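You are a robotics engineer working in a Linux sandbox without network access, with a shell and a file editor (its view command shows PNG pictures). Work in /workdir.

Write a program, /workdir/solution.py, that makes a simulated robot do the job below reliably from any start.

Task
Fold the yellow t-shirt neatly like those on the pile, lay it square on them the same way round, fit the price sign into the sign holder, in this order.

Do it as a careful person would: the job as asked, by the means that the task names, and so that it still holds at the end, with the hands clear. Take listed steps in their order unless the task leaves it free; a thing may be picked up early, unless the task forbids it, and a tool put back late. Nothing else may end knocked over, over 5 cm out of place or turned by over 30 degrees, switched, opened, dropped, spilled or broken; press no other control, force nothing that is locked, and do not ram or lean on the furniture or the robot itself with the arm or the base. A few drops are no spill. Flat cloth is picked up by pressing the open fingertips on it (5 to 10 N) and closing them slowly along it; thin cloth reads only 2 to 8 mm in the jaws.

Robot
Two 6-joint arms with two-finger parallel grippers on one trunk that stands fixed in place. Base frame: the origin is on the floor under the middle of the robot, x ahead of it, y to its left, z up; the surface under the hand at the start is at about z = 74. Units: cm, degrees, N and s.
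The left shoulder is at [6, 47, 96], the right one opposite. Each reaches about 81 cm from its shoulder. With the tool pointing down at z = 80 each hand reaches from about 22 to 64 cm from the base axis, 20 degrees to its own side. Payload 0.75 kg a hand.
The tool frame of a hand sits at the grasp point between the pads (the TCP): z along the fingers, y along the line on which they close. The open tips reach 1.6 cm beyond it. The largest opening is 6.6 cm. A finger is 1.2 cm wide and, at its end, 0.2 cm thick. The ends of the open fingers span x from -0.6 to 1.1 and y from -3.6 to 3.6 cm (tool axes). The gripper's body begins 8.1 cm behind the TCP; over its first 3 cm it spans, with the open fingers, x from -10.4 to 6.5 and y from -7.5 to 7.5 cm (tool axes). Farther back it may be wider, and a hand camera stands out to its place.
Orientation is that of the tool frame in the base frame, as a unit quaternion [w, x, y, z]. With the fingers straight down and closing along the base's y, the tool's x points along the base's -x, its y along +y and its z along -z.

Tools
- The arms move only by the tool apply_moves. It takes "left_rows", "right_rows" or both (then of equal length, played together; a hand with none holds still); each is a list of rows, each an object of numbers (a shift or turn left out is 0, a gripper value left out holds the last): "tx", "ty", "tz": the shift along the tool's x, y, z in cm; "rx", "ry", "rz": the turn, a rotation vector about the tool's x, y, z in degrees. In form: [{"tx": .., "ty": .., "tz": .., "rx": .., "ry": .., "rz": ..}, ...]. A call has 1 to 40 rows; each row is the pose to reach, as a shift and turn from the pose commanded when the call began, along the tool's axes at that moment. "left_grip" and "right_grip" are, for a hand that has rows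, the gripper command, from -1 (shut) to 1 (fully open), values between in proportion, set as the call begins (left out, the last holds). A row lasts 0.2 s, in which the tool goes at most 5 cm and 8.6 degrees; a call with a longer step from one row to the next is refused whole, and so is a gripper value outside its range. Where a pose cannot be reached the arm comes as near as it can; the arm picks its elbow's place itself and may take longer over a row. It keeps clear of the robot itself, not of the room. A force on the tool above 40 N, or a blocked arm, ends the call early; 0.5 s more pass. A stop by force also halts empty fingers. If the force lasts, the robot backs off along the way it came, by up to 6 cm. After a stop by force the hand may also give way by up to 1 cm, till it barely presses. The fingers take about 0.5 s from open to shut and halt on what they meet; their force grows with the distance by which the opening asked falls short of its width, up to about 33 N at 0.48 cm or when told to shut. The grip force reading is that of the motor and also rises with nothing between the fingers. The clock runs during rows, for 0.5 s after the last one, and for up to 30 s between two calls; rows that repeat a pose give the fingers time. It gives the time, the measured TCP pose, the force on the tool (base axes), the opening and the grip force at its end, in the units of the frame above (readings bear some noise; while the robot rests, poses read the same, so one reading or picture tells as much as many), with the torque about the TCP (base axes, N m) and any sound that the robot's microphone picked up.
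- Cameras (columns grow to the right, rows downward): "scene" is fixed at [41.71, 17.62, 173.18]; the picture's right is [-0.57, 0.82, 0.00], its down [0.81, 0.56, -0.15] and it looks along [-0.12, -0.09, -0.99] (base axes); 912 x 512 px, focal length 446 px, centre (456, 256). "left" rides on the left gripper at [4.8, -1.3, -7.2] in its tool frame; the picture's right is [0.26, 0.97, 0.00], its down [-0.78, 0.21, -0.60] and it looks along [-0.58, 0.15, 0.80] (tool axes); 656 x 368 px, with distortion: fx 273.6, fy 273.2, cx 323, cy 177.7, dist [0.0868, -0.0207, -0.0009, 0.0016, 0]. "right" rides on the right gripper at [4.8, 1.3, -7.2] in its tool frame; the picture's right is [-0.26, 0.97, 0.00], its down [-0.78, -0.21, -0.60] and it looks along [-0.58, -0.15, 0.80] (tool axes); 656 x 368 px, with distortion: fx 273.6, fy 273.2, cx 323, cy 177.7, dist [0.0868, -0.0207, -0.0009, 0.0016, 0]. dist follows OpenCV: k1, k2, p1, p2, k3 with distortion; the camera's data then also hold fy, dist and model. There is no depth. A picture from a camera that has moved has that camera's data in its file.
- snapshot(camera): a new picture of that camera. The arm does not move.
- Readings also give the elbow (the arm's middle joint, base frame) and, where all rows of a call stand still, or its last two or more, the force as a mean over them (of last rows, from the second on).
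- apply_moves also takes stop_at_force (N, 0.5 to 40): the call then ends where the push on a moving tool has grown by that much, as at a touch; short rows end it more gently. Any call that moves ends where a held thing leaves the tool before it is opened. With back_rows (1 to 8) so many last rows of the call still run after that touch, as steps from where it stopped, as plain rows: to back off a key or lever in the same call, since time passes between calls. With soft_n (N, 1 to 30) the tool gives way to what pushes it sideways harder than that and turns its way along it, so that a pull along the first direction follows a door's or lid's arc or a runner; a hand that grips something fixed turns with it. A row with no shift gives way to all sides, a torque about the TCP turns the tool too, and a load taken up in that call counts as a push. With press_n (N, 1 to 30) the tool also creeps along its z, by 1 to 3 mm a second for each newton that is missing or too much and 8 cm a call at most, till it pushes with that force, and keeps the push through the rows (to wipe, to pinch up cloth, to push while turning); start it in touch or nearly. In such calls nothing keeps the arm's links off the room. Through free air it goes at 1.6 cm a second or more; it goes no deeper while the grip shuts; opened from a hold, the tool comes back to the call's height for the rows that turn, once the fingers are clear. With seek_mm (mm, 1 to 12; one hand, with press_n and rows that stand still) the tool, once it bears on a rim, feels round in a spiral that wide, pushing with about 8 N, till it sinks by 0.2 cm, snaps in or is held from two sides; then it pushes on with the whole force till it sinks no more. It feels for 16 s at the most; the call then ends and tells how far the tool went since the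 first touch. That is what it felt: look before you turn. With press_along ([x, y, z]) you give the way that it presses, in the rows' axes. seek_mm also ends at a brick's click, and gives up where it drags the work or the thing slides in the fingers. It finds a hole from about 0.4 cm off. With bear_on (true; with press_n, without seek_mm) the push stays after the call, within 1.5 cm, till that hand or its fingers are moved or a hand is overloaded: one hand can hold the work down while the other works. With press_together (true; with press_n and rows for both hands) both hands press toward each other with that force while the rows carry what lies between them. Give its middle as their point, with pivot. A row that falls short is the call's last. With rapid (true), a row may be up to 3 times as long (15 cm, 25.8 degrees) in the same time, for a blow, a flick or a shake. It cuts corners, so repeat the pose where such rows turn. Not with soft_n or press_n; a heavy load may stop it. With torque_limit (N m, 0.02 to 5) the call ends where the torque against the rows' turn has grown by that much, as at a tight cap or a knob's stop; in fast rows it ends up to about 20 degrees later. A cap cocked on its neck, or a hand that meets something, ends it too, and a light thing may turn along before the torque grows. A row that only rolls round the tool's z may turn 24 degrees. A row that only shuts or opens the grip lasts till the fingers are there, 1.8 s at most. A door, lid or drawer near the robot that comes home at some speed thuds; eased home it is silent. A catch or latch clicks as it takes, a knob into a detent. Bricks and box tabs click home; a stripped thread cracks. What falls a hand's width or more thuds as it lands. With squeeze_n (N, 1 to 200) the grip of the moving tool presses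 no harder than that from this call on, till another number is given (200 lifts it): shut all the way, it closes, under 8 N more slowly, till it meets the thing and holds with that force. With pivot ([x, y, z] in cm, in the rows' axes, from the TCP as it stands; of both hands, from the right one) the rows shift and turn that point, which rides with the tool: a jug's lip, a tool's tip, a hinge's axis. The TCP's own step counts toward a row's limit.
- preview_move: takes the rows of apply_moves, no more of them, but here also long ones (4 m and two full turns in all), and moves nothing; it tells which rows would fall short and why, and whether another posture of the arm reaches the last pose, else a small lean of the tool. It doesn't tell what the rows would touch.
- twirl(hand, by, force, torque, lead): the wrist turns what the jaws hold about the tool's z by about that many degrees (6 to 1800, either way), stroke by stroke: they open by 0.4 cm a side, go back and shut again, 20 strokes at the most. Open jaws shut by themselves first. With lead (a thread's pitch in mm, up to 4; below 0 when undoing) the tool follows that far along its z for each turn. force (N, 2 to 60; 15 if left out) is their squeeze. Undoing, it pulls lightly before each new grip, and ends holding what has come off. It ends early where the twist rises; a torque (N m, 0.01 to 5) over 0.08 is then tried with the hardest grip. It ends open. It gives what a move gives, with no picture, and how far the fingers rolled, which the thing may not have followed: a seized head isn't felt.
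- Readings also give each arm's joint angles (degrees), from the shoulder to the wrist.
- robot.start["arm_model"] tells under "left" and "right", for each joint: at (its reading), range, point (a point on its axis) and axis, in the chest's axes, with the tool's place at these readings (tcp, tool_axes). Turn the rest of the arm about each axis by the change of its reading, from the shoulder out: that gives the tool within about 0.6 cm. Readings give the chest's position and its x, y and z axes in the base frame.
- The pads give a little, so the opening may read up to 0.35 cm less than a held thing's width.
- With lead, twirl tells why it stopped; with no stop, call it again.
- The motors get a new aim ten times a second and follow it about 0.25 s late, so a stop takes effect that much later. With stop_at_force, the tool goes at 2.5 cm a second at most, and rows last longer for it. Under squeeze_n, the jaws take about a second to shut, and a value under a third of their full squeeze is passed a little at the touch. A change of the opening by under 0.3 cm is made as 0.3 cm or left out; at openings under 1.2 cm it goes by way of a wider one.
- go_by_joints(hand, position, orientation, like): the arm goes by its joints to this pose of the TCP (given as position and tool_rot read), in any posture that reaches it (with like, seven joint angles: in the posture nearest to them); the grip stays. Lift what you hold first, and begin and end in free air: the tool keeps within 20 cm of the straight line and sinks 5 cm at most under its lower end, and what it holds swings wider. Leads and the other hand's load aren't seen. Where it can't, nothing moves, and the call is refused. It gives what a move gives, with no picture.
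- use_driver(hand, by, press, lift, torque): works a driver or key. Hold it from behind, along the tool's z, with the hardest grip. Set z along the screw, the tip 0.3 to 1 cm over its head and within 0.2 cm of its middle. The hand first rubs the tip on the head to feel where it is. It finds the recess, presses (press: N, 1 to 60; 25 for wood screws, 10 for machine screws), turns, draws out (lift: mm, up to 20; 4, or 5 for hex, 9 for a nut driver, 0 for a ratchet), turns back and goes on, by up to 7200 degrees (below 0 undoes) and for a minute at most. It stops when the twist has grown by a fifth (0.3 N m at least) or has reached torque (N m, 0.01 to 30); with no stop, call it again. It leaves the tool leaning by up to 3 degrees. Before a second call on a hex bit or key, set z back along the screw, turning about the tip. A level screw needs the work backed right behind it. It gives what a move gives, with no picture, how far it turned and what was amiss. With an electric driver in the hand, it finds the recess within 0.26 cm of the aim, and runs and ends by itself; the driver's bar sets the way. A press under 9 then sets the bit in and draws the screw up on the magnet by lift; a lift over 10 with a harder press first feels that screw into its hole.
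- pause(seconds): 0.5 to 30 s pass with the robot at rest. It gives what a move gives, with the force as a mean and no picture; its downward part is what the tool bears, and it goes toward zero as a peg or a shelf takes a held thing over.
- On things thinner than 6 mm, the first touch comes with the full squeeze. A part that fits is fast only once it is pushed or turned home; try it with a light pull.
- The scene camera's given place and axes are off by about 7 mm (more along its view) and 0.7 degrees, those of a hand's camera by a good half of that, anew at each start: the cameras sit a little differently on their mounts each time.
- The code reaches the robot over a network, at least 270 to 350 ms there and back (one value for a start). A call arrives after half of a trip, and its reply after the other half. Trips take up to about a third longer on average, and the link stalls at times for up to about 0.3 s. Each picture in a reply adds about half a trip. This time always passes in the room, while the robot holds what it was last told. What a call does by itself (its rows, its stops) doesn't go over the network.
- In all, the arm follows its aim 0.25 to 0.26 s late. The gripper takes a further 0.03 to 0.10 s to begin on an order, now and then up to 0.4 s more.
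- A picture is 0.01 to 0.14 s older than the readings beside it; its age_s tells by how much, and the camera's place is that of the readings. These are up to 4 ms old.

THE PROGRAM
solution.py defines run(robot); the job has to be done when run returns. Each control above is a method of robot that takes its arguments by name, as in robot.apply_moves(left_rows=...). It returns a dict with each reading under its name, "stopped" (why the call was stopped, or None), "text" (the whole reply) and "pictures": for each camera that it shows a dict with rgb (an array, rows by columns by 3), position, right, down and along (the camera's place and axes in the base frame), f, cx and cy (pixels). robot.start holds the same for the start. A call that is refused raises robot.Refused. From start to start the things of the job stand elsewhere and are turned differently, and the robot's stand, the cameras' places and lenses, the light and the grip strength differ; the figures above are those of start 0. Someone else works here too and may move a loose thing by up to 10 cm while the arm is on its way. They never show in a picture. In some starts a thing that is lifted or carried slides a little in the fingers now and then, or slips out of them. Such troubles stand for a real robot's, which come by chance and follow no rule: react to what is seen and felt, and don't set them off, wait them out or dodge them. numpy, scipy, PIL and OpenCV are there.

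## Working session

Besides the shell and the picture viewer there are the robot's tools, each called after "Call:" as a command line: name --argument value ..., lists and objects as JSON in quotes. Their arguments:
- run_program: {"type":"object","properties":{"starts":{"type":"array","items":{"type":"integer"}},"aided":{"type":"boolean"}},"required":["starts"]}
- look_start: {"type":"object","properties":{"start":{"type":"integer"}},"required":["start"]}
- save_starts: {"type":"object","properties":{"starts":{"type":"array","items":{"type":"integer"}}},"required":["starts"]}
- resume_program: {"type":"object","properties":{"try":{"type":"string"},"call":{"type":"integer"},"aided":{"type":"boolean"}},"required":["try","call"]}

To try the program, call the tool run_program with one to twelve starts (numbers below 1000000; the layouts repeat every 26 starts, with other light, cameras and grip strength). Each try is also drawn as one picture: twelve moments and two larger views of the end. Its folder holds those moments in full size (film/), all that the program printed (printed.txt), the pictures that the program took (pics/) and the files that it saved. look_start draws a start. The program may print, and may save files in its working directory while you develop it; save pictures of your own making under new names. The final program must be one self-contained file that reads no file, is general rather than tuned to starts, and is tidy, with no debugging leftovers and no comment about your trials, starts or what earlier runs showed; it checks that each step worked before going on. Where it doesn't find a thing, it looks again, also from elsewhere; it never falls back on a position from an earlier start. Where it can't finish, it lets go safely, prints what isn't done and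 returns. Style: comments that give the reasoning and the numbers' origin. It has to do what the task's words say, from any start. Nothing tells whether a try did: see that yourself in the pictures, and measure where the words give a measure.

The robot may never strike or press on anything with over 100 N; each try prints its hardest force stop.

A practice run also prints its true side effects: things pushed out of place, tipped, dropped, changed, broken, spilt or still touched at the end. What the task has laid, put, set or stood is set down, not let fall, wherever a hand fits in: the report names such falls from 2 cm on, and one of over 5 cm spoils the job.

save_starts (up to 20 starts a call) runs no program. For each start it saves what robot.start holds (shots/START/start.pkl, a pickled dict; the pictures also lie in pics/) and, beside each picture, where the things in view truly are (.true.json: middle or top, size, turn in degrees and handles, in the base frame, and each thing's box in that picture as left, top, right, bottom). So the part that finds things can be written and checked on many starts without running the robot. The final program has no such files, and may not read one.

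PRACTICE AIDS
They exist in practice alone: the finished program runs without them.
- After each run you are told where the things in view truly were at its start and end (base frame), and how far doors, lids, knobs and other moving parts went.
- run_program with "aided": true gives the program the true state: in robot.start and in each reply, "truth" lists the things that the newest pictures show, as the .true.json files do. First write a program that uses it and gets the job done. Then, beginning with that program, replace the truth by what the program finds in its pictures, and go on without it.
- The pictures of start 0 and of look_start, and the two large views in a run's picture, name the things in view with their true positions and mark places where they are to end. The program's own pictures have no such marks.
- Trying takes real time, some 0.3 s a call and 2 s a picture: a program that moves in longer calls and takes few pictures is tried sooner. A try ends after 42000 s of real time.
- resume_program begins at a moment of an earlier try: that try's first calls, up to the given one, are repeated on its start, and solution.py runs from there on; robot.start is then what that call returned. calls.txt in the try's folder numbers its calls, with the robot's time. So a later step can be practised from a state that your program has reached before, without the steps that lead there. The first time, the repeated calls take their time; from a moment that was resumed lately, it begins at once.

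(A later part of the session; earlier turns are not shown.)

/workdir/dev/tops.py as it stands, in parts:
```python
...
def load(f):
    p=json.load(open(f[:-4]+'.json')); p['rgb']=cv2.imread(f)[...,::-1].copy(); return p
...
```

```bash
cd /workdir && cat dev/e4.py && cat dev/e6.py && cat dev/mock.py && cat dev/chain.py && cat dev/geo.py dev/tops.py dev/show.py dev/mont.py
```

```text
def carry(b,tr,tl,tag,hold=0):
    pr,pl=b.cmd['right'][0],b.cmd['left'][0]; W={'right':[],'left':[]}
    for r,l in zip(tr,tl):
        n=int(max(np.linalg.norm(r-pr),np.linalg.norm(l-pl))/4.7)+1
        W['right']+=[(p,free('right',p,lo=15)) for p in dense(pr,r,n)]; W['left']+=[(p,free('left',p,lo=np.interp(p[2],[100,140],[0,85]))) for p in dense(pl,l,n)]
        pr,pl=np.array(r,float),np.array(l,float)
    b.both(W,tag=tag,hold=hold)
def spread(b,var):
    t=b.shirt(); o=np.array(t['own_corners']); c=np.array(t['centre']); hx,hy=b.thing('sign holder')[0]['top'][:2]
    T=np.array([hx+3,min(hy+20,12.)])
    d=unit((o[2]-c)[:2]); a=np.degrees(np.arctan2(d[1],d[0]))
    if var['move']==0:
        p=o[2][:2]-d*1.5; R,m=level('left',p,a+90)
        b.both({'right':[([28,-15,105],aim(55,30))],'left':[([*p,92],R)]})
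        b.pinch('left',p,R); q=b.cmd['left'][0]; RT=aim(-70,0)
        b.way('left',[(q+UP*3,R),([*T,79],RT),([*T,76.2],RT)],tag='drag')
    else:
        p=np.array([*c[:2],77.]); R=free('left',p)
        b.both({'right':[([28,-15,105],aim(55,30))],'left':[(p+UP*14,R),]})
        b.go('left',p,R,tag='in'); b.go('left',None,None,-0.5,tag='grip')
        turn=-100-a; q=np.array([*(T-11.4*hdir(-100)[:2]),77.5]); RT=Rot.from_euler('z',turn,degrees=True)*aim(bearing('left',p),0)
        b.go('left',q,RT,tag='slide')
    b.go('left',None,None,0.3,tag='open')
    b.way('left',[(b.cmd['left'][0]+UP*14,RT),([30,45,100],aim(0,10))],tag='away')
    b.snap('scene'); t=b.shirt(); o=np.array(t['own_corners']); c=np.array(t['centre'])
    d=unit((o[2]-c)[:2]); p=o[2][:2]-d*0.8
    R,m=level('right',p,bearing('right',p)+90); b.log('pinchR',p,m)
    d=unit((o[3]-c)[:2]); pl=o[3][:2]+d*0.5; a=np.degrees(np.arctan2(d[1],d[0]))
    RL,m=level('left',pl,a+90); b.log('pinchL',pl,m)
    b.both({'right':[([*p,90],R)],'left':[([*pl,92],RL)]})
    b.pinch('right',p,R,4); b.pinch('left',pl,RL,4)
    yc=min(hy+36,33); S=var['span']/2
    A=np.array
    carry(b,[A([42,8,84]),A([42,8,96])],[A([44,22,110]),A([42,16,140])],'hang')
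    pl,Rl=b.cmd['left']; pr,Rr=b.cmd['right']
    dd=[(9,0),(-9,0),(9,0),(-9,0),(0,-10),(0,0),(0,-10),(0,0),(0,0)]
    dd=[(7,0),(-7,0),(-7,0),(7,0),(7,0),(-7,0),(0,-10),(0,0),(0,-10),(0,0),(0,0)]
    b.path({'left':[(pl+[x*.9,0,z],Rl) for x,z in dd],'right':[(pr+[x*.3,0,z*.3],Rr) for x,z in dd]},rapid=True,tag='shake')
    b.snap('scene'); b.shirt()
    carry(b,[A([44,2,108]),A([47,yc-S,122])],[A([44,36,134]),A([47,yc+S,122])],'level',hold=3)
    b.snap('scene'); b.shirt()
    rows=[[35,123],[27,114],[27,124],[38,117],[48,109],[49,121],[49,108],[48,94],[39,83],[32,77]]
    if var['fling']==1: rows=[[34,122],[24,122],[24,122],[37,120],[49,116],[49,104],[46,92],[40,82],[35,77],[32,77]]
    x0=hx-5-32
    P={'left':[],'right':[]}; last=dict(b.cmd)
    for k,(x,z) in enumerate(rows):
        x+=x0*min(1,max(0,(k-6)/3))
        for h,y in (('right',yc-S),('left',yc+S)):
            p=np.array([x,y,z]); R=free(h,p,lo=np.interp(z,[77,120],[15,60]) if h=='right' else np.interp(z,[95,120],[0,25]))
            rv=(last[h][1].inv()*R).as_rotvec(degrees=True); R=last[h][1]*Rot.from_rotvec(rv*min(1,25/(np.linalg.norm(rv)+1e-9)),degrees=True)
            last[h]=(p,R); P[h].append((p,R)); b.log('     ',h,np.round(posture(h,p,R))) if h=='right' and 0 else 0
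    b.path(P,rapid=True,tag='fling')
    b.snap('scene'); b.shirt()
    b.both({h:[(None,None)] for h in SH},{h:0.3 for h in SH},tag='open')
    b.both({'right':[(b.cmd['right'][0]+[-2,-6,10],None),([28,-15,105],aim(55,30))],'left':[(b.cmd['left'][0]+[0,2,12],None),([20,65,110],aim(40,20))]},tag='away')
    b.snap('scene'); b.shirt()
def main(b):
    k={60.5:0,55.2:1,53.9:2,62.4:3}[b.thing('yellow t-shirt')[0]['centre'][0]]
    spread(b,dict(span=45,fling=k%2,move=[1,1,1,0][k]))
def axes(t):
    o=np.array(t['own_corners'])[:,:2]; m=(o[0]+o[1])/2; l=unit(o[0]-o[1]); u=np.array([-l[1],l[0]])
    return lambda s,a: m+l*s+u*a
def main(b):
    t=b.shirt(); F=axes(t)
    p=F(0,1.5); R=across('left',p,90)
    b.go('left',v3(p,87),R,0.3); b.pinch('left',p,R,4.5)
    q=b.cmd['left'][0]+[5.5,0,1.2]; b.go('left',q,leaned('left',q,R),step=2,tag='drag'); b.go('left',None,None,0,tag='open')
    t=park(b); F=axes(t)
    n=np.array(t['neck'][:2]); p=n-[1.5,0]
    gfold(b,p,p-[14,0],closing=90,z=TABLE+.5,tilt=0)
    t=park(b)
"""kinematic dry run of solution.py: catches code errors and over-long rows"""
import sys,os,json,pickle,runpy,copy,numpy as np
from scipy.spatial.transform import Rotation as Rot
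class Refused(Exception): pass
class Mock:
    Refused=Refused
    def __init__(s,n):
        s.start=pickle.load(open(f'/workdir/shots/{n}/start.pkl','rb')); T={}
        for c in ('scene','left','right'):
            for t in json.load(open(f'/workdir/shots/{n}/pics/000_{c}.true.json'))['things']: T[(t['name'],str(t.get('centre')))]=t
        s.start['truth']=list(T.values()); s.st={k:v for k,v in s.start.items() if k not in('pictures','arm_model')}; s.st['text']=''
    def apply_moves(s,**k):
        st=s.st=dict(s.st); f=3 if k.get('rapid') else 1; L=set()
        for h in('left','right'):
            if h+'_rows' not in k: continue
            rows=k[h+'_rows']; assert 1<=len(rows)<=40; L.add(len(rows))
            q=st[h+'_tool_rot']; R=Rot.from_quat([*q[1:],q[0]]); t0=np.zeros(3); r0=Rot.identity()
            for r in rows:
                t=np.array([r.get(a,0) for a in('tx','ty','tz')]); rr=Rot.from_rotvec([r.get(a,0) for a in('rx','ry','rz')],degrees=True)
                assert np.linalg.norm(t-t0)<=5*f+1e-3,('step',h,t-t0); assert np.degrees((r0.inv()*rr).magnitude())<=8.6*f+1e-3,('turn',h,np.degrees((r0.inv()*rr).magnitude()))
                t0,r0=t,rr
            st[h+'_position']=np.round(np.array(st[h+'_position'])+R.apply(t0),2).tolist(); q=(R*r0).as_quat(); st[h+'_tool_rot']=[q[3],*q[:3]]
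            if h+'_grip' in k: assert -1<=k[h+'_grip']<=1; st[h+'_opening']=round(max(.3,(k[h+'_grip']+1)*3.3),2)
        assert len(L)==1; st['clock']=round(st['clock']+L.pop()*.2+.9,1)
        return dict(st,pictures={})
    def snapshot(s,camera): return dict(s.st,pictures={camera:s.start['pictures'][camera]})
    def pause(s,seconds): return dict(s.st,pictures={})
if __name__=='__main__':
    os.makedirs('/tmp/mock',exist_ok=True); os.chdir('/tmp/mock')
    for n in sys.argv[1:]:
        m=Mock(int(n)); runpy.run_path('/workdir/solution.py')['run'](m)
        print(n,'ok',m.st['clock'],[l.strip() for l in open('log.txt') if 'REACH' in l] if os.path.exists('log.txt') else '')
import numpy as np
def sim(rows,x0,z0,L=42,n=14,damp=0.5,T=1.2,mu=0.6):
    # rows: (B,K,2) hand path, 0.2 s each; returns chain at end
    B,K,_=rows.shape; dt=0.004; l=L/n
    P=np.zeros((B,n+1,2)); P[:,:,0]=x0; P[:,:,1]=z0-np.arange(n+1)*l; V=np.zeros_like(P)
    R=np.concatenate([np.tile([[[x0,z0]]],(B,1,1)),rows],1); a=R[:,0].copy(); b=a.copy()
    for s in range(int((K*0.2+T)/dt)):
        t=max(0,s*dt-0.09)/0.2; k=min(int(t),K-1); f=min(t-k,1); c=R[:,k]*(1-f)+R[:,k+1]*f
        a+=(c-a)*dt/0.08; b+=(a-b)*dt/0.08
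        V[:,:,1]-=981*dt; V*=1-damp*dt; Q=P+V*dt; Q[:,0]=b
        for it in range(8):
            for o in (0,1):
                d=Q[:,o+1::2]-Q[:,o:-1:2]; m=np.linalg.norm(d,axis=2,keepdims=True); e=d*(1-l/m)*.5
                Q[:,o+1::2]-=e; Q[:,o:-1:2]+=e; Q[:,0]=b
        pen=np.maximum(74-Q[:,:,1],0); dx=Q[:,:,0]-P[:,:,0]
        Q[:,:,0]-=np.sign(dx)*np.minimum(abs(dx),mu*pen); Q[:,:,1]+=pen
        V=(Q-P)/dt; P=Q
    return P
if __name__=='__main__':
    rng=np.random.default_rng(0)
    def fix(r,x0,z0):
        p=np.tile([x0,z0],(len(r),1)).astype(float); r=r.copy()
        for k in range(r.shape[1]):
            r[:,k,0]=np.clip(r[:,k,0],26,50); r[:,k,1]=np.clip(r[:,k,1],77,126)
            d=r[:,k]-p; m=np.linalg.norm(d,axis=1,keepdims=True)+1e-9; p=p+d*np.minimum(1,14/m); r[:,k]=p
        return r
    x0,z0=48,122
    m=np.array([[36,122],[26,122],[26,122],[38,120],[50,115],[50,102],[46,90],[42,80],[36,77],[32,77.]]); sd=np.ones_like(m)*5
    for g in range(12):
        r=fix(m+sd*rng.standard_normal((150,)+m.shape),x0,z0); r[:,-1]=[32,77]
        sc=np.minimum(sim(r,x0,z0,damp=.5,T=.6)[:,-1,0],sim(r,x0,z0,damp=2.5,L=40,T=.6)[:,-1,0]+2)-2*np.maximum(0,np.linalg.norm(r[:,-1]-r[:,-2],axis=1)-10)
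        e=r[np.argsort(-sc)[:15]]; m=e.mean(0); sd=e.std(0)+.5; print(g,sc.max(),np.median(sc))
    print(np.round(m).tolist()); print(np.round(sim(m[None],x0,z0)[0]).tolist())
import numpy as np, cv2
def project(p,P):
    P=np.asarray(P,float); d=P-np.asarray(p['position'])
    z=d@np.asarray(p['along']); x=d@np.asarray(p['right'])/z; y=d@np.asarray(p['down'])/z
    if 'dist' in p:
        k1,k2,p1,p2,k3=p['dist']; r2=np.minimum(x*x+y*y,3.0); g=1+k1*r2+k2*r2*r2+k3*r2**3
        x,y=x*g+2*p1*x*y+p2*(r2+2*x*x), y*g+p1*(r2+2*y*y)+2*p2*x*y
    u=p['f']*x+p['cx']; v=p.get('fy',p['f'])*y+p['cy']
    return np.stack([np.where(z>0,u,-1e4),np.where(z>0,v,-1e4)],-1)
def top(p,z=74,x0=15,x1=105,y0=-40,y1=85,s=6):
    X,Y=np.meshgrid(x1-np.arange(int((x1-x0)*s))/s,y1-np.arange(int((y1-y0)*s))/s,indexing='ij')
    uv=project(p,np.stack([X,Y,np.full_like(X,z)],-1)).astype(np.float32)
    return cv2.remap(p['rgb'],uv[...,0],uv[...,1],cv2.INTER_CUBIC)
def grid(im,x1=105,y1=85,s=6,step=10):
    im=im.copy(); H,W=im.shape[:2]
    for x in range(-100,200,step):
        r=int((x1-x)*s)
        if 0<=r<H: cv2.line(im,(0,r),(12,r),(255,255,255),1); cv2.putText(im,str(x),(14,r+4),0,0.4,(255,255,255),1)
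        for y in range(-100,200,step):
            c=int((y1-y)*s)
            if 0<=r<H and 0<=c<W: cv2.circle(im,(c,r),1,(255,255,255),-1)
    for y in range(-100,200,step):
        c=int((y1-y)*s)
        if 0<=c<W: cv2.putText(im,str(y),(c-8,H-5),0,0.4,(255,255,255),1)
    return im
"""tops.py out.jpg runprefix [last n]: rectified scene pictures of runs"""
import sys,glob,json,re; sys.path.insert(0,'/workdir/dev')
from mont import *; from geo import *
def load(f):
    p=json.load(open(f[:-4]+'.json')); p['rgb']=cv2.imread(f)[...,::-1].copy(); return p
if __name__=='__main__':
    sel=eval(sys.argv[3]) if len(sys.argv)>3 else None; s=float(sys.argv[4]) if len(sys.argv)>4 else 5
    rows=[]; 
    for r in sorted(glob.glob(f'/workdir/runs/{sys.argv[2]}*')):
        fs=sorted(glob.glob(r+'/pics/*_scene.png'))
        if sel is not None: fs=[fs[i] for i in sel if -len(fs)<=i<len(fs)]
        rows.append([(grid(top(load(f),74,20,92,-22,68,s),92,68,s)[...,::-1],r.split('_')[-1][5:]+':'+f[-13:-10]) for f in fs])
    n=max(len(r) for r in rows)
    if len(rows)==1 or n==1: L=sum(rows,[]); n=min(4,len(L))
    else: L=sum([r+[(np.zeros((4,4,3),np.uint8),'')]*(n-len(r)) for r in rows],[])
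    cv2.imwrite(sys.argv[1],montage([a for a,_ in L],n,None,[b for _,b in L]))
"""show.py run x0 x1 y0 y1 scale cols [first]: rectified scene pictures of one run -> view/a.jpg"""
import sys; sys.path.insert(0,'/workdir/dev')
from tops import *
r=sys.argv[1]; r=sorted(glob.glob('/workdir/runs/*'))[-1] if r=='last' else '/workdir/runs/'+r
x0,x1,y0,y1,s=map(float,sys.argv[2:7]); fs=sorted(glob.glob(r+'/pics/*_scene.png'))[int(sys.argv[8]) if len(sys.argv)>8 else 0:]
cv2.imwrite('/workdir/view/a.jpg',montage([grid(top(load(f),75,x0,x1,y0,y1,s),x1,y1,s)[...,::-1] for f in fs],min(len(fs),int(sys.argv[7])),None,[f[-13:-10] for f in fs]))
import cv2, numpy as np, sys
def montage(ims, cols, w=None, labels=None):
    out=[]
    for i,im in enumerate(ims):
        if isinstance(im,str): im=cv2.imread(im)
        if w: im=cv2.resize(im,(w,int(im.shape[0]*w/im.shape[1])),interpolation=cv2.INTER_AREA)
        im=im.copy()
        if labels: cv2.putText(im,str(labels[i]),(5,18),cv2.FONT_HERSHEY_SIMPLEX,0.6,(255,255,255),2)
        out.append(im)
    H=max(i.shape[0] for i in out); W=max(i.shape[1] for i in out)
    rows=(len(out)+cols-1)//cols
    M=np.zeros((rows*H,cols*W,3),np.uint8)
    for i,im in enumerate(out):
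        r,c=divmod(i,cols); M[r*H:r*H+im.shape[0],c*W:c*W+im.shape[1]]=im
    return M
```

View /workdir/start0/pics/000_scene.png

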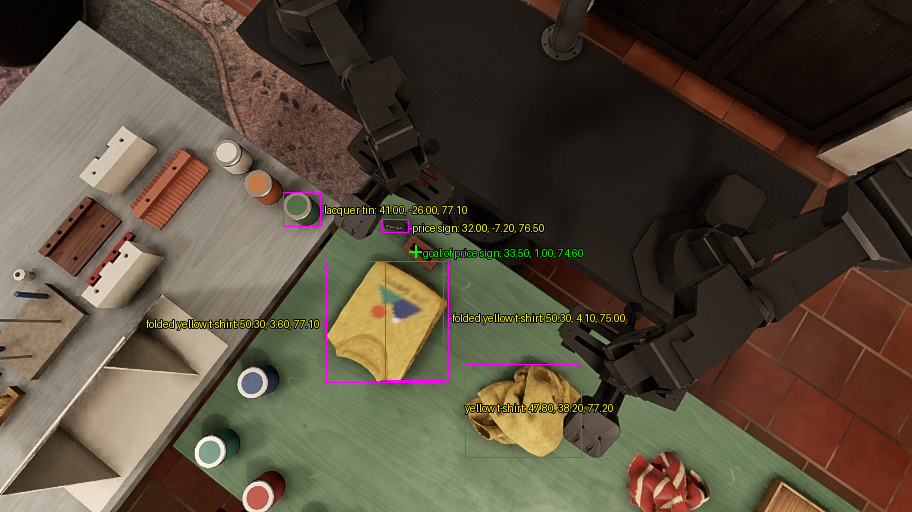

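```bash
cd /workdir && ls runs && cat runs/008_start19/calls.txt | cut -c1-160 && python3 dev/show.py 008_start19 15 95 -25 70 6 3 && cat runs/008_start19/log.txt | cut -c1-260 | tail -30
```

```text
002_start1
004_start19
005_start19
005_start2
005_start8
006_start11
006_start15
006_start19
006_start2
006_start22
006_start8
007_start11
007_start19
007_start2
007_start22
007_start8
008_start19
008_start2
008_start22
008_start8
009_start19
010_start19
1 2.3 s apply_moves
2 3.8 s apply_moves
3 6.2 s apply_moves
4 8.1 s apply_moves
5 9.4 s apply_moves
6 12.5 s apply_moves
7 12.9 s snapshot
8 16.2 s apply_moves
9 18.1 s apply_moves
10 24.1 s apply_moves
11 26.0 s apply_moves
12 31.9 s apply_moves
13 38.7 s apply_moves
14 42.3 s apply_moves
15 42.7 s snapshot
16 46.2 s apply_moves
17 46.6 s snapshot
18 50.2 s apply_moves
19 50.6 s snapshot
20 52.0 s apply_moves
21 54.9 s apply_moves
22 55.4 s snapshot
   SHIRT [[52.3, 16.2, 74.2], [59.3, 17.6, 74.2], [64.7, 6.5, 74.1], [55.3, 24.9, 74.1]] neck [68.1, 14.2, 74.5] open 0.19 top 84.4
[1  t=2.3 w=1]  r [ 28.1 -14.8 104.6] e[ 0.1  0.2 -0.4] 0.9 Fz0.8 o6.61 g0.2 q[-1 52  2] | l [60.2 17.  90.9] e[-0.3 -0.1 -0.1] 0.6 Fz-1.0 o6.61 g0.1 q[ 0 89  0] 
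[2 in t=3.8 w=7]  l [60.7 17.  77.8] e[ 0.2 -0.2  0.8] 0.8 Fz3.0 o6.61 g0.1 q[ 0 66  0] 
[3 grip t=6.2 w=56] stopped in row 1 (left hand): the held thing left the tool; the commanded pose is now the measured one l [60.7 17.  77.4] e[ 0.2 -0.1  0.4] 0.7 Fz1.9 o1.54 g10.4 q[ 0 66  0] ['stopped in row 1 (left hand): the held thing left the tool; the 
[4 slide t=8.1 w=92]  l [43.7 17.5 77.1] e[ 0.3  0.3 -0.4] 0.6 Fz1.0 o1.48 g10.1 q[  0  53 -22] 
[5 open t=9.4 w=112]  l [43.6 17.5 77.1] e[ 0.1  0.3 -0.4] 0.3 Fz-0.2 o4.26 g0.2 q[  0  53 -22] 
[6 away t=12.5 w=137]  l [ 30.1  45.  100. ] e[ 0.1 -0.   0. ] 0.9 Fz1.0 o4.26 g0.1 q[ 0 69  5] 
   SHIRT [[35.8, 21.7, 74.2], [42.2, 19.1, 74.1], [43.4, 6.2, 74.1], [43.1, 27.7, 74.1]] neck [50.4, 12.2, 74.5] open 0.21 top 81.2
pinchR [43.43275938  6.99932898] 1.3663028747973875
pinchL [43.0571475  28.19816028] 17.51812387827157
[8  t=16.2 w=141]  r [43.4  7.  89.3] e[ 0.  -0.  -0.7] 0.8 Fz-0.4 o6.61 g0.2 q[ 0 68  0] | l [43.  28.3 92.5] e[-0.1  0.1  0.5] 1.2 Fz-0.9 o4.26 g0.0 q[  0  67 -58] 
[9 down t=18.1 w=145]  r [43.3  6.7 76.2] e[0.2 0.2 1.1] 0.5 Fz15.9 o4.0 g0.1 q[ 0 48  0] 
[10 shut t=24.1 w=188]  r [42.5  7.4 76.2] e[-0.6  0.9  1. ] 0.8 Fz12.4 o0.43 g4.2 q[ 0 48  0] 
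[11 down t=26.0 w=202]  l [43.6 27.9 76.1] e[ 0.5 -0.3  1. ] 1.3 Fz1.3 o3.97 g0.2 q[  0  42 -58] 
[12 shut t=31.9 w=260]  l [43.5 28.  75.8] e[ 0.4 -0.2  0.7] 1.5 Fz4.9 o0.35 g8.2 q[  0  41 -58] 
[13 hang t=38.7 w=316]  r [42.2  8.  93.3] e[ 0.2  0.  -2.7] 2.5 Fz1.2 o0.41 g2.8 q[ 0 70  0] | l [ 41.7  16.2 139.2] e[-0.3  0.2 -0.8] 1.4 Fz-6.5 o0.35 g8.3 q[-1 36  0] 
[14 shake t=42.3 w=348]  l [ 41.1  16.6 140.2] e[-0.9  0.6  0.2] 0.8 Fz-6.7 o0.35 g8.4 q[ 0 35 -1] | r [42.3  7.9 95.6] e[ 0.3 -0.1 -0.4] 0.5 Fz-1.5 o0.41 g2.7 q[ 0 69  0] 
   SHIRT [[47.2, 14.7, 108.2], [36.5, 18.2, 92.3], [42.4, 7.6, 94.1], [43.0, 15.6, 140.1]] neck [46.8, 7.1, 116.7] open 0.12 top 140.3
[16 level t=46.2 w=376]  r [ 47.6   0.3 119.3] e[ 0.6  0.8 -2.7] 3.0 Fz-0.4 o0.41 g3.4 q[ 0 65  0] | l [ 46.4  44.8 122.8] e[-0.6  0.3  0.8] 1.8 Fz0.1 o0.35 g8.2 q[ 2 61 -1] 
   SHIRT [[49.9, 38.4, 90.3], [47.6, 9.3, 89.1], [48.0, 0.7, 117.7], [48.1, 44.7, 121.8]] neck [52.0, 24.0, 110.6] open 0.2 top 122.0
[18 fling t=50.2 w=403]  l [34.  44.2 77.6] e[ 0.5 -0.3  0.6] 1.7 Fz2.7 o0.35 g8.1 q[ 2 28 -2] | r [33.7 -0.4 76.8] e[ 0.2  0.1 -0.2] 0.3 Fz1.4 o0.38 g2.8 q[ 0 39  0] 
   SHIRT [[63.9, 36.8, 74.9], [64.2, 6.8, 74.9], [33.6, -1.0, 75.4], [34.7, 44.1, 76.3]] neck [41.9, 22.4, 75.0] open 0.69 top 77.5
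[20 open t=52.0 w=417]  l [33.9 44.2 77.6] e[ 0.4 -0.3  0.6] 1.6 Fz2.2 o4.26 g0.0 q[ 2 28 -2] | r [33.6 -0.4 76.8] e[ 0.1  0.1 -0.2] 0.3 Fz1.0 o4.29 g0.1 q[ 0 39  0] 
[21 away t=54.9 w=424]  r [ 28.2 -14.3 103.8] e[ 0.2  0.7 -1.2] 1.1 Fz1.2 o4.29 g0.0 q[-1 51  1] | l [ 19.8  65.1 109. ] e[-0.2  0.1 -1. ] 2.2 Fz-1.8 o4.26 g0.2 q[  8  81 -20] 
   SHIRT [[63.9, 36.8, 74.9], [63.9, 6.8, 74.8], [33.9, -0.6, 74.8], [33.8, 43.9, 76.2]] neck [41.9, 22.7, 74.8] open 0.71 top 77.3
```

View /workdir/view/a.jpg

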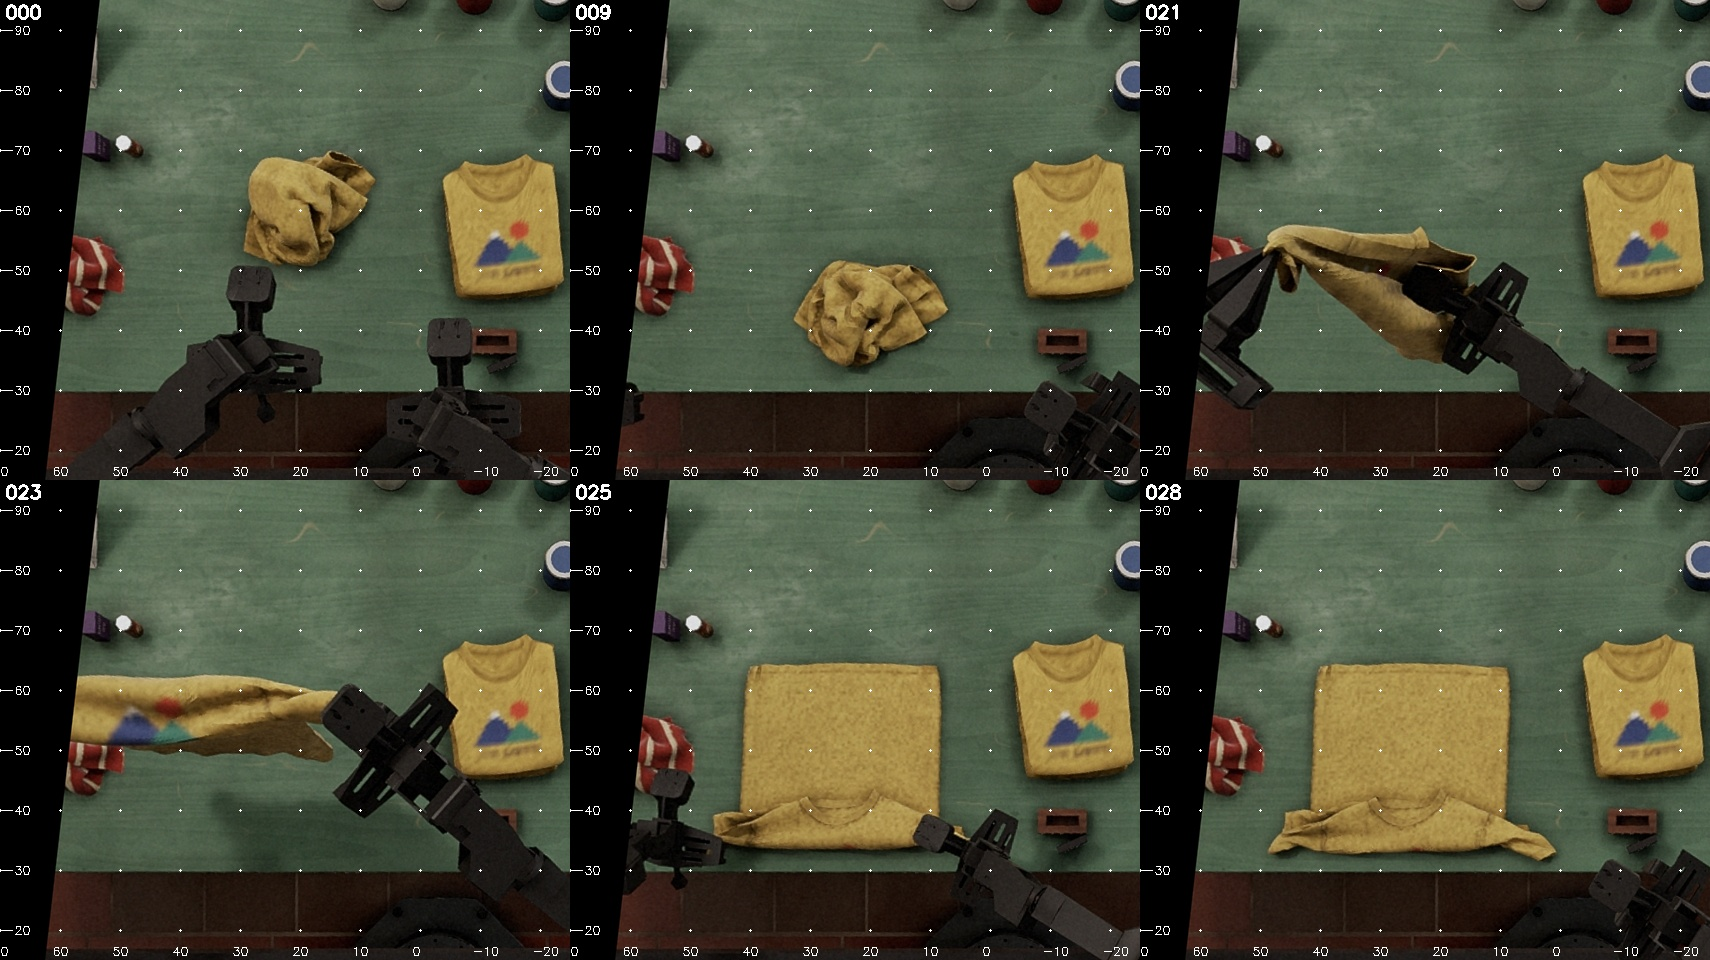

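```bash
cd /workdir && cat > dev/lay.py <<'E'
import json,numpy as np
def things(n):
    T={}
    for c in ('scene','left','right'):
        for t in json.load(open(f'/workdir/shots/{n}/pics/000_{c}.true.json'))['things']: T[(t['name'],str(t.get('centre')),str(t.get('top')))]=t
    return list(T.values())
if __name__=='__main__':
  for n in range(26):
    T=things(n); g=lambda s:[t for t in T if t['name']==s]
    p=max(g('folded yellow t-shirt'),key=lambda t:t['centre'][2]); h=g('sign holder'); s=g('price sign'); y=g('yellow t-shirt')[0]
    a=np.radians(p['yaw']+90); u=np.array([np.cos(a),np.sin(a)]); l=np.array([-u[1],u[0]]); c=np.array(p['centre'][:2])
    d=lambda q,sh:np.linalg.norm(q-[6,sh])
    C=lambda i,j:c+u*11.45*i+l*9.45*j
    o=np.array(y['own_corners']); 
    print(n,'H',h[0]['top'][:2] if h else None,'S',s[0]['centre'][:2] if s else None,'P',c,round(p['yaw']+90),'heap',y['centre'][:2],round(np.degrees(np.arctan2(*(o[2]-o[3])[1::-1]))),
      'L:nl%.0f fl%.0f c%.0f R:nr%.0f fr%.0f c%.0f'%(d(C(-1,1),47),d(C(1,1),47),d(c,47),d(C(-1,-1),-47),d(C(1,-1),-47),d(c,-47)),'leftedge %.0f'%max(C(1,1)[1],C(-1,1)[1]))
  print(things(0))
E
python3 dev/lay.py | cut -c1-2500
```

```text
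0 H [33.5, 1.0] S [32.0, -7.2] P [50.3  3.6] 4 heap [47.8, 38.2] -53 L:nl47 fl64 c62 R:nr52 fr70 c67 leftedge 14
1 H [38.5, -4.0] S [40.5, -13.0] P [57.2 -1.8] 14 heap [54.6, 22.5] -84 L:nl57 fl70 c71 R:nr54 fr75 c68 leftedge 10
2 H [33.5, -19.0] S [37.7, -30.6] P [ 55.6 -19.7] 2 heap [53.9, 14.6] -52 L:nl69 fl83 c83 R:nr42 fr64 c57 leftedge -10
3 H [38.5, -14.0] S [35.1, -24.3] P [ 55.4 -16.3] 18 heap [61.9, 24.0] -74 L:nl68 fl77 c80 R:nr45 fr68 c58 leftedge -4
4 H [38.5, 6.0] S [39.5, -7.9] P [66.2 11.5] 4 heap [59.2, 42.2] -54 L:nl55 fl75 c70 R:nr69 fr88 c84 leftedge 22
5 H [38.5, 1.0] S [45.0, -11.0] P [58.   4.3] 1 heap [53.8, 39.2] -36 L:nl52 fl71 c67 R:nr58 fr76 c73 leftedge 14
6 H [38.5, -4.0] S [36.8, -11.0] P [57.5  2.2] 0 heap [59.9, 24.5] -67 L:nl53 fl72 c68 R:nr56 fr74 c71 leftedge 12
7 H [38.5, -14.0] S [34.3, -19.8] P [ 59.7 -13. ] -18 heap [61.1, 19.9] -53 L:nl66 fl87 c81 R:nr49 fr65 c64 leftedge -0
8 H [33.5, -14.0] S [31.2, -22.5] P [ 50.3 -16.3] 16 heap [55.2, 25.8] -54 L:nl65 fl73 c77 R:nr40 fr63 c54 leftedge -4
9 H [38.5, -4.0] S [34.7, -17.1] P [59.9 -8. ] 8 heap [61.3, 32.9] -59 L:nl63 fl78 c77 R:nr52 fr74 c67 leftedge 3
10 H [38.5, -4.0] S [38.0, -10.9] P [55.5 -2.1] 22 heap [62.5, 32.0] -52 L:nl57 fl67 c70 R:nr53 fr75 c67 leftedge 11
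11 H [38.5, -4.0] S [38.1, -16.8] P [57.9 -4. ] 2 heap [52.9, 33.4] -48 L:nl58 fl75 c73 R:nr53 fr72 c67 leftedge 6Traceback (most recent call last):
  File "/workdir/dev/lay.py", line 10, in <module>
    p=max(g('folded yellow t-shirt'),key=lambda t:t['centre'][2]); h=g('sign holder'); s=g('price sign'); y=g('yellow t-shirt')[0]
ValueError: max() iterable argument is empty
```

```bash
cd /workdir && sed -i "s/^    p=max(g/    if not g('folded yellow t-shirt'): print(n,'no pile in view',g('sign holder')[:1]); continue\n    p=max(g/" dev/lay.py && python3 dev/lay.py | tail -n +13 | cut -c1-1800
```

```text
12 no pile in view [{'name': 'sign holder', 'top': [33.5, -9.0, 74.6], 'size': [5.3, 1.5], 'yaw': -90.0}]
13 H [38.5, -4.0] S [45.5, -14.4] P [59.1  3.4] -26 heap [61.2, 29.7] -72 L:nl56 fl79 c69 R:nr61 fr70 c73 leftedge 17
14 H [38.5, -4.0] S [39.0, -18.4] P [59.  -2.6] -9 heap [52.5, 30.1] -82 L:nl58 fl78 c73 R:nr55 fr71 c69 leftedge 9
15 no pile in view [{'name': 'sign holder', 'top': [38.5, 1.0, 74.6], 'size': [5.3, 1.5], 'yaw': -90.0}]
16 H [33.5, 1.0] S [32.4, -7.5] P [56.  -2.8] -1 heap [57.1, 33.7] -43 L:nl56 fl74 c71 R:nr52 fr70 c67 leftedge 7
17 H [43.5, -4.0] S [47.5, -8.2] P [65.8 -3.8] -5 heap [64.7, 35.2] -36 L:nl64 fl84 c78 R:nr59 fr78 c74 leftedge 7
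18 H [43.5, 1.0] S [50.3, -12.3] P [65.9  6.9] -19 heap [56.0, 39.6] -58 L:nl59 fl82 c72 R:nr67 fr79 c81 leftedge 20
19 H [38.5, -14.0] S [34.6, -15.6] P [ 57.4 -16. ] 7 heap [60.5, 17.1] -63 L:nl67 fl81 c81 R:nr46 fr68 c60 leftedge -5
20 H [33.5, -9.0] S [40.7, -16.9] P [64.8 -2.3] 17 heap [58.6, 23.7] -76 L:nl63 fl76 c77 R:nr60 fr82 c74 leftedge 10
21 H [38.5, -4.0] S [38.9, -13.5] P [57.  -1.8] -12 heap [55.0, 35.1] -57 L:nl56 fl77 c71 R:nr54 fr69 c68 leftedge 10
22 H [38.5, -4.0] S [34.7, -16.5] P [60.7 -5.4] -7 heap [62.4, 34.2] -81 L:nl61 fl81 c76 R:nr54 fr72 c69 leftedge 5
23 no pile in view [{'name': 'sign holder', 'top': [43.5, -9.0, 74.6], 'size': [5.3, 1.5], 'yaw': -90.0}]
24 H [33.5, 1.0] S [44.4, -10.8] P [55.8  6. ] 2 heap [50.4, 37.1] -69 L:nl50 fl68 c65 R:nr58 fr76 c73 leftedge 16
25 no pile in view [{'name': 'sign holder', 'top': [43.5, -4.0, 74.6], 'size': [5.3, 1.5], 'yaw': -90.0}]
[{'name': 'yellow t-shirt', 'centre': [47.8, 38.2, 77.2], 'corners': [[54.5, 27.4, 74.6], [53.1, 44.3, 79.8], [39.2, 46.8, 74.4], [39.1, 34.4, 75.3]], 'top_z': 84.4, 'own_corners': [[39.8, 35.8, 74.2], [46.5, 38.4, 74.2], [53.7, 28.5, 74.1], [41.3, 44.9, 74.1]], 'lies_open': 0.19, 'neck': [55.8, 36.6, 74.5], 'box': [592, 18, 679, 113]}, {'name': 'price sign', 'centre': [32.0, -7.2, 76.5], 'size': [5.0, 1.2, 5.0], 'yaw': -63.0, 'tilt': 0, 'foot_top_z': [74.0, 79.0], 'box': [282, 33, 321, 79]}, {'name': 'sign holder', 'top': [33.5, 1.0, 74.6], 'size': [5.3, 1.5], 'yaw': -90.0}, {'name': 'folded yellow t-shirt', 'centre': [50.3, 3.6, 77.1], 'size': [18.9, 22.9, 2.1], 'yaw': -86.0, 'tilt': 0, 'foot_top_z': [76.1, 78.2], 'box': [331, 77, 463, 213]}, {'name': 'folded yellow t-shirt', 'centre': [50.3, 4.1, 75.0], 'size': [18.9, 22.9, 2.1], 'yaw': -89.0, 'tilt': 0, 'foot_top_z': [73.8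, 76.2], 'box': [337, 67, 465, 110]}, {'name': 'lacquer tin', 'centre': [41.0, -26.0, 77.1], 'size': [6.2, 6.2, 6.2], 'yaw': 0.0, 'tilt': 0, 'foot_top_z': [74.0, 80.2], 'box': [174, 120, 231, 169]}]
```

```bash
cd /workdir && cat runs/*/log.txt | grep -o "\['.*" | sed 's/[0-9.]\+/N/g' | sort | uniq -c | sort -rn | cut -c1-420 | head -20; cat runs/010_start19/log.txt | cut -c1-200 | head -24; ls runs/010_start19 runs/008_start19/film; python3 - <<'E'
import pickle
s=pickle.load(open('/workdir/shots/0/start.pkl','rb')); print(s.keys()); print({k:(v if k!='rgb' else v.shape) for k,v in s['pictures']['left'].items()})
E
```

```text
      3 ['right hand out of reach, approached as far as the arm can: row N (row N: joint N, N at its end (N is at the shoulder); short by N cm and N degrees)']
      2 ['stopped in row N (left hand): the held thing left the tool; the commanded pose is now the measured one']
      1 ['right hand out of reach, approached as far as the arm can: row N (row N: the arm is stretched; short by N cm and N degrees)']
   SHIRT [[63.9, 36.8, 74.9], [63.9, 6.8, 74.8], [33.9, -0.6, 74.8], [33.8, 43.9, 76.2]] neck [41.9, 22.7, 74.8] open 0.71 top 77.3
[1  t=58.8 w=2]  l [62.3 22.7 86.6] e[-0.1  0.9 -0.4] 2.0 Fz-0.6 o4.26 g0.1 q[-6 81 26] 
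[2 down t=60.5 w=4]  l [62.7 22.5 76.1] e[0.6 0.7 1. ] 1.4 Fz7.1 o4.52 g0.1 q[-6 65 27] 
[3 shut t=66.4 w=29]  l [62.8 22.4 76. ] e[0.7 0.6 0.9] 1.6 Fz7.6 o0.64 g3.9 q[-6 65 27] 
[4 drag t=68.0 w=37]  l [67.7 22.4 76.3] e[ 0.1  0.6 -0.1] 1.5 Fz6.9 o0.58 g2.2 q[-7 48 27] 
[5 open t=69.3 w=45]  l [67.8 22.3 76.4] e[ 0.2  0.5 -0. ] 1.4 Fz8.4 o3.22 g0.1 q[-7 47 27] 
[6 park t=73.5 w=54]  l [ 22.1  62.1 104.8] e[ 0.1  0.1 -0.2] 0.4 Fz-2.2 o3.28 g0.1 q[  2  80 -16] 
   SHIRT [[69.5, 36.3, 74.8], [69.2, 7.3, 74.7], [39.1, 0.0, 74.8], [39.9, 43.9, 76.0]] neck [47.2, 22.8, 75.4] open 0.69 top 77.3
[8  t=77.1 w=56]  l [45.6 23.9 87.1] e[-0.1  1.1  0.1] 1.8 Fz-0.3 o3.97 g0.1 q[-2 65 32] 
[9 down t=78.9 w=60]  l [46.1 23.8 76.2] e[0.4 1.  0.6] 1.6 Fz2.7 o3.97 g0.1 q[-2 50 32] 
[10 shut t=84.8 w=104]  l [46.1 23.9 76.1] e[0.4 1.1 0.5] 1.7 Fz7.5 o0.38 g7.4 q[-2 49 32] 
[11 fold t=86.8 w=119]  l [32.1 24.2 76. ] e[ 0.4  1.3 -0.8] 2.5 Fz-0.9 o0.38 g7.2 q[-3 37 45] 
[12 open t=88.1 w=128]  l [32.  24.2 76. ] e[ 0.3  1.3 -0.8] 2.5 Fz-0.5 o2.15 g0.1 q[-3 37 45] 
[13  t=89.3 w=135]  l [30.7 23.9 79.8] e[ 0.5  1.1 -1. ] 2.5 Fz-2.0 o2.17 g0.0 q[-2 42 46] 
[14 park t=92.6 w=138]  l [ 22.   61.9 105.5] e[ 0.  -0.1  0.5] 1.1 Fz-2.3 o2.17 g0.0 q[  2  81 -16] 
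   SHIRT [[63.0, 36.4, 74.8], [63.8, 9.6, 74.9], [38.0, 1.5, 74.9], [36.2, 44.0, 74.3]] neck [33.4, 24.1, 75.6] open 0.72 top 77.2
runs/008_start19/film:
00_0s.png
01_6s.png
02_13s.png
03_13s.png
04_18s.png
05_24s.png
06_39s.png
07_43s.png
08_47s.png
09_51s.png
10_55s.png
11_56s.png

runs/010_start19:
calls.txt
film
film.png
log.txt
pics
printed.txt
solution.py
dict_keys(['stopped', 'text', 'clock', 'left_position', 'left_tool_rot', 'left_ft_force', 'left_moment', 'left_opening', 'left_grip_force', 'left_joint angles', 'left_elbow', 'right_position', 'right_tool_rot', 'right_ft_force', 'right_moment', 'right_opening', 'right_grip_force', 'right_joint angles', 'right_elbow', 'chest position', 'chest axes', 'pictures', 'arm_model'])
{'position': array([ 28.9 ,  33.17, 117.97]), 'right': array([-0.2551,  0.9669,  0.0074]), 'down': array([0.7798, 0.2011, 0.5929]), 'along': array([ 0.5717,  0.157 , -0.8053]), 'f': 273.6, 'cx': 323.0, 'cy': 177.7, 'fy': 273.2, 'dist': array([ 0.0868, -0.0207, -0.0009,  0.0016,  0.    ]), 'model': 'radial', 'age_s': 0.039, 'rgb': (368, 656, 3)}
```

```bash
cd /workdir && grep -h -B1 -A2 "out of reach" runs/*/log.txt | cut -c1-420
```

```text
   SHIRT [[42.3, 26.0, 108.8], [44.3, 23.1, 115.5], [42.8, 10.9, 119.1], [43.6, 54.9, 122.0]] neck [46.8, 34.3, 111.8] open 0.19 top 123.5
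[15 fling t=44.2 w=287]  l [ 32.7  54.7 121.8] e[-0.8  0.2 44.8] 70.6 Fz1.5 o0.41 g8.6 q[ 59  88 -73] | r [ 37.6  10.5 119.9] e[ 4.   1.  42.9] 38.2 Fz0.7 o0.65 g7.3 q[ 22   2 -22] ["right hand out of reach, approached as far as the arm can: row 1 (row 1: the arm can't take that pose from this posture; short by 5.6 cm and 0.0 degrees)"]
   SHIRT [[34.8, 26.0, 109.3], [37.4, 23.1, 115.9], [37.0, 10.5, 119.6], [32.4, 55.5, 122.3]] neck [38.5, 34.6, 112.6] open 0.19 top 123.8
[17 open t=46.2 w=303]  l [ 32.6  55.  121.8] e[-0.1  0.2 -0. ] 0.4 Fz1.0 o4.32 g0.0 q[ 59  88 -73] | r [ 37.8  10.1 119.9] e[ 0.2 -0.4  0. ] 0.6 Fz-0.6 o4.25 g0.0 q[ 11   2 -11] 
--
[12 shut t=24.4 w=151]  l [54.2 25.  76.1] e[ 0.3 -0.4  1. ] 1.1 Fz9.0 o0.78 g15.2 q[ 1 59 80] 
[13 spread t=27.5 w=188]  r [40.1  8.2 84.4] e[ -3.9   9.2 -37.6] 36.7 Fz-4.7 o0.67 g12.2 q[-41   5  43] | l [53.7 25.3 85.5] e[  9.7 -19.7 -36.5] 46.9 Fz-1.5 o0.72 g13.9 q[ 1 51 -1] ["right hand out of reach, approached as far as the arm can: row 10 (row 10: the arm can't take that pose from this posture; short by 0.6 cm and 2.0 degrees)"]
   SHIRT [[39.8, 19.1, 74.2], [42.6, 14.0, 74.9], [39.5, 8.4, 82.5], [53.7, 25.6, 83.7]] neck [55.2, 11.4, 74.2] open 0.23 top 85.4
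--
[12 shut t=28.8 w=173]  l [47.8 20.8 78.7] e[ 0.1 -0.   0. ] 0.3 Fz26.8 o0.0 g24.2 q[  2  51 -79] 
[13 spread t=33.3 w=226]  r [ 40.9  -1.1 107.9] e[ -3.1   3.4 -14.1] 13.8 Fz-2.9 o0.4 g31.3 q[-176    6  175] | l [ 45.4  33.1 110.4] e[  1.4  -5.4 -11.6] 16.2 Fz0.4 o0.0 g23.8 q[  6  43 -11] ['right hand out of reach, approached as far as the arm can: row 17 (row 17: joint 4, 6 at its end (1 is at the shoulder); short by 3.5 cm and 3.0 degrees)']
   SHIRT [[38.5, 12.7, 74.2], [38.2, -0.8, 82.7], [41.8, -0.1, 106.4], [49.8, 2.5, 74.1]] neck [38.5, 1.8, 88.3] open 0.15 top 110.3
--
   SHIRT [[40.9, 23.4, 105.5], [43.8, 20.7, 111.5], [44.3, 11.3, 118.4], [45.0, 53.8, 120.9]] neck [51.1, 30.5, 113.1] open 0.23 top 121.6
[15 fling t=40.8 w=277]  l [ 48.4  53.8 116.6] e[14.9  0.3 39.6] 63.0 Fz-2.3 o0.25 g32.6 q[ 45  63 -61] | r [ 38.8  10.4 119.3] e[ 5.3 -0.1 42.3] 39.5 Fz0.0 o0.34 g31.2 q[-135    1  135] ['right hand out of reach, approached as far as the arm can: row 5 (row 5: joint 4, 6 at its end (1 is at the shoulder); short by 10.2 cm and 1.0 degrees)']
   SHIRT [[41.6, 41.7, 83.7], [48.5, 15.0, 90.0], [38.7, 10.4, 118.1], [49.2, 53.8, 116.1]] neck [48.0, 30.2, 107.4] open 0.21 top 119.9
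[17 open t=42.9 w=295]  l [ 48.4  53.8 116.6] e[ 0. -0. -0.] 0.2 Fz0.1 o4.23 g0.0 q[ 44  63 -60] | r [ 38.9  10.4 119.3] e[ 0.1 -0.   0. ] 0.2 Fz0.5 o4.26 g0.0 q[-136    1  137] 
[18 away t=44.6 w=299]  r [ 39.   10.3 119.1] e[11.  25.3 14.1] 57.2 Fz-0.3 o4.26 g0.1 q[-138    0  138] | l [ 48.6  54.2 119.9] e[ 28.6 -10.8   9.9] 72.0 Fz-3.6 o4.23 g0.2 q[ 43  68 -56] ["right hand out of reach, approached as far as the arm can: row 1 (row 1: the arm can't take that pose from this posture; short by 2.9 cm and 0.0 degrees)"]
   SHIRT [[47.5, 42.1, 74.1], [45.9, 18.1, 74.2], [45.2, 11.6, 74.8], [51.0, 56.6, 75.1]] neck [53.5, 34.5, 74.9] open 0.36 top 79.8
--
[12 shut t=30.4 w=168]  l [47.5 29.5 75.8] e[ 0.5 -0.5  0.7] 1.7 Fz8.2 o0.49 g31.0 q[  1  45 -88] 
[13 spread t=34.8 w=219]  r [ 40.5   2.3 108.8] e[ -3.5   3.3 -13.2] 12.7 Fz-2.1 o0.62 g4.8 q[-175    5  175] | l [ 44.9  41.  112.1] e[ 0.9 -4.  -9.9] 12.7 Fz-2.7 o0.47 g31.3 q[ 28  48 -38] ['right hand out of reach, approached as far as the arm can: row 17 (row 17: joint 4, 6 at its end (1 is at the shoulder); short by 2.4 cm and 2.0 degrees)']
   SHIRT [[39.7, 19.2, 96.8], [42.3, 16.4, 104.8], [39.6, 3.8, 106.9], [45.6, 41.2, 112.3]] neck [45.6, 26.2, 101.0] open 0.19 top 114.2
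--
[13 hang t=39.4 w=342]  r [42.3  7.9 93.4] e[ 0.3 -0.1 -2.7] 2.7 Fz1.9 o0.37 g11.5 q[ 0 71  0] | l [ 41.8  16.1 139.3] e[-0.2  0.1 -0.7] 1.6 Fz-6.2 o0.37 g10.6 q[-1 37  1] 
[14 shake t=40.5 w=353]  l [ 47.7  16.4 140.4] e[5.7 0.4 0.3] 0.2 Fz-6.6 o0.37 g9.9 q[ 12  38 -10] | r [44.   8.  95.5] e[ 2.   0.  -0.5] 1.1 Fz2.0 o0.37 g11.4 q[ 0 79 -1] ['right hand out of reach, approached as far as the arm can: row 1 (row 1: the arm is stretched; short by 0.3 cm and 0.0 degrees)']
   SHIRT [[41.0, 12.1, 109.9], [36.5, 13.5, 94.5], [44.2, 7.8, 94.5], [48.9, 15.0, 140.5]] neck [52.0, 8.5, 116.3] open 0.11 top 140.8
[16 level t=44.4 w=385]  r [ 49.5  -4.5 119.3] e[ 2.5  1.  -2.7] 2.9 Fz1.0 o0.37 g12.1 q[ 1 82 -1] | l [ 46.9  39.3 122.7] e[-0.1 -0.2  0.7] 1.5 Fz0.3 o0.34 g10.3 q[ 1 60  0] 
```

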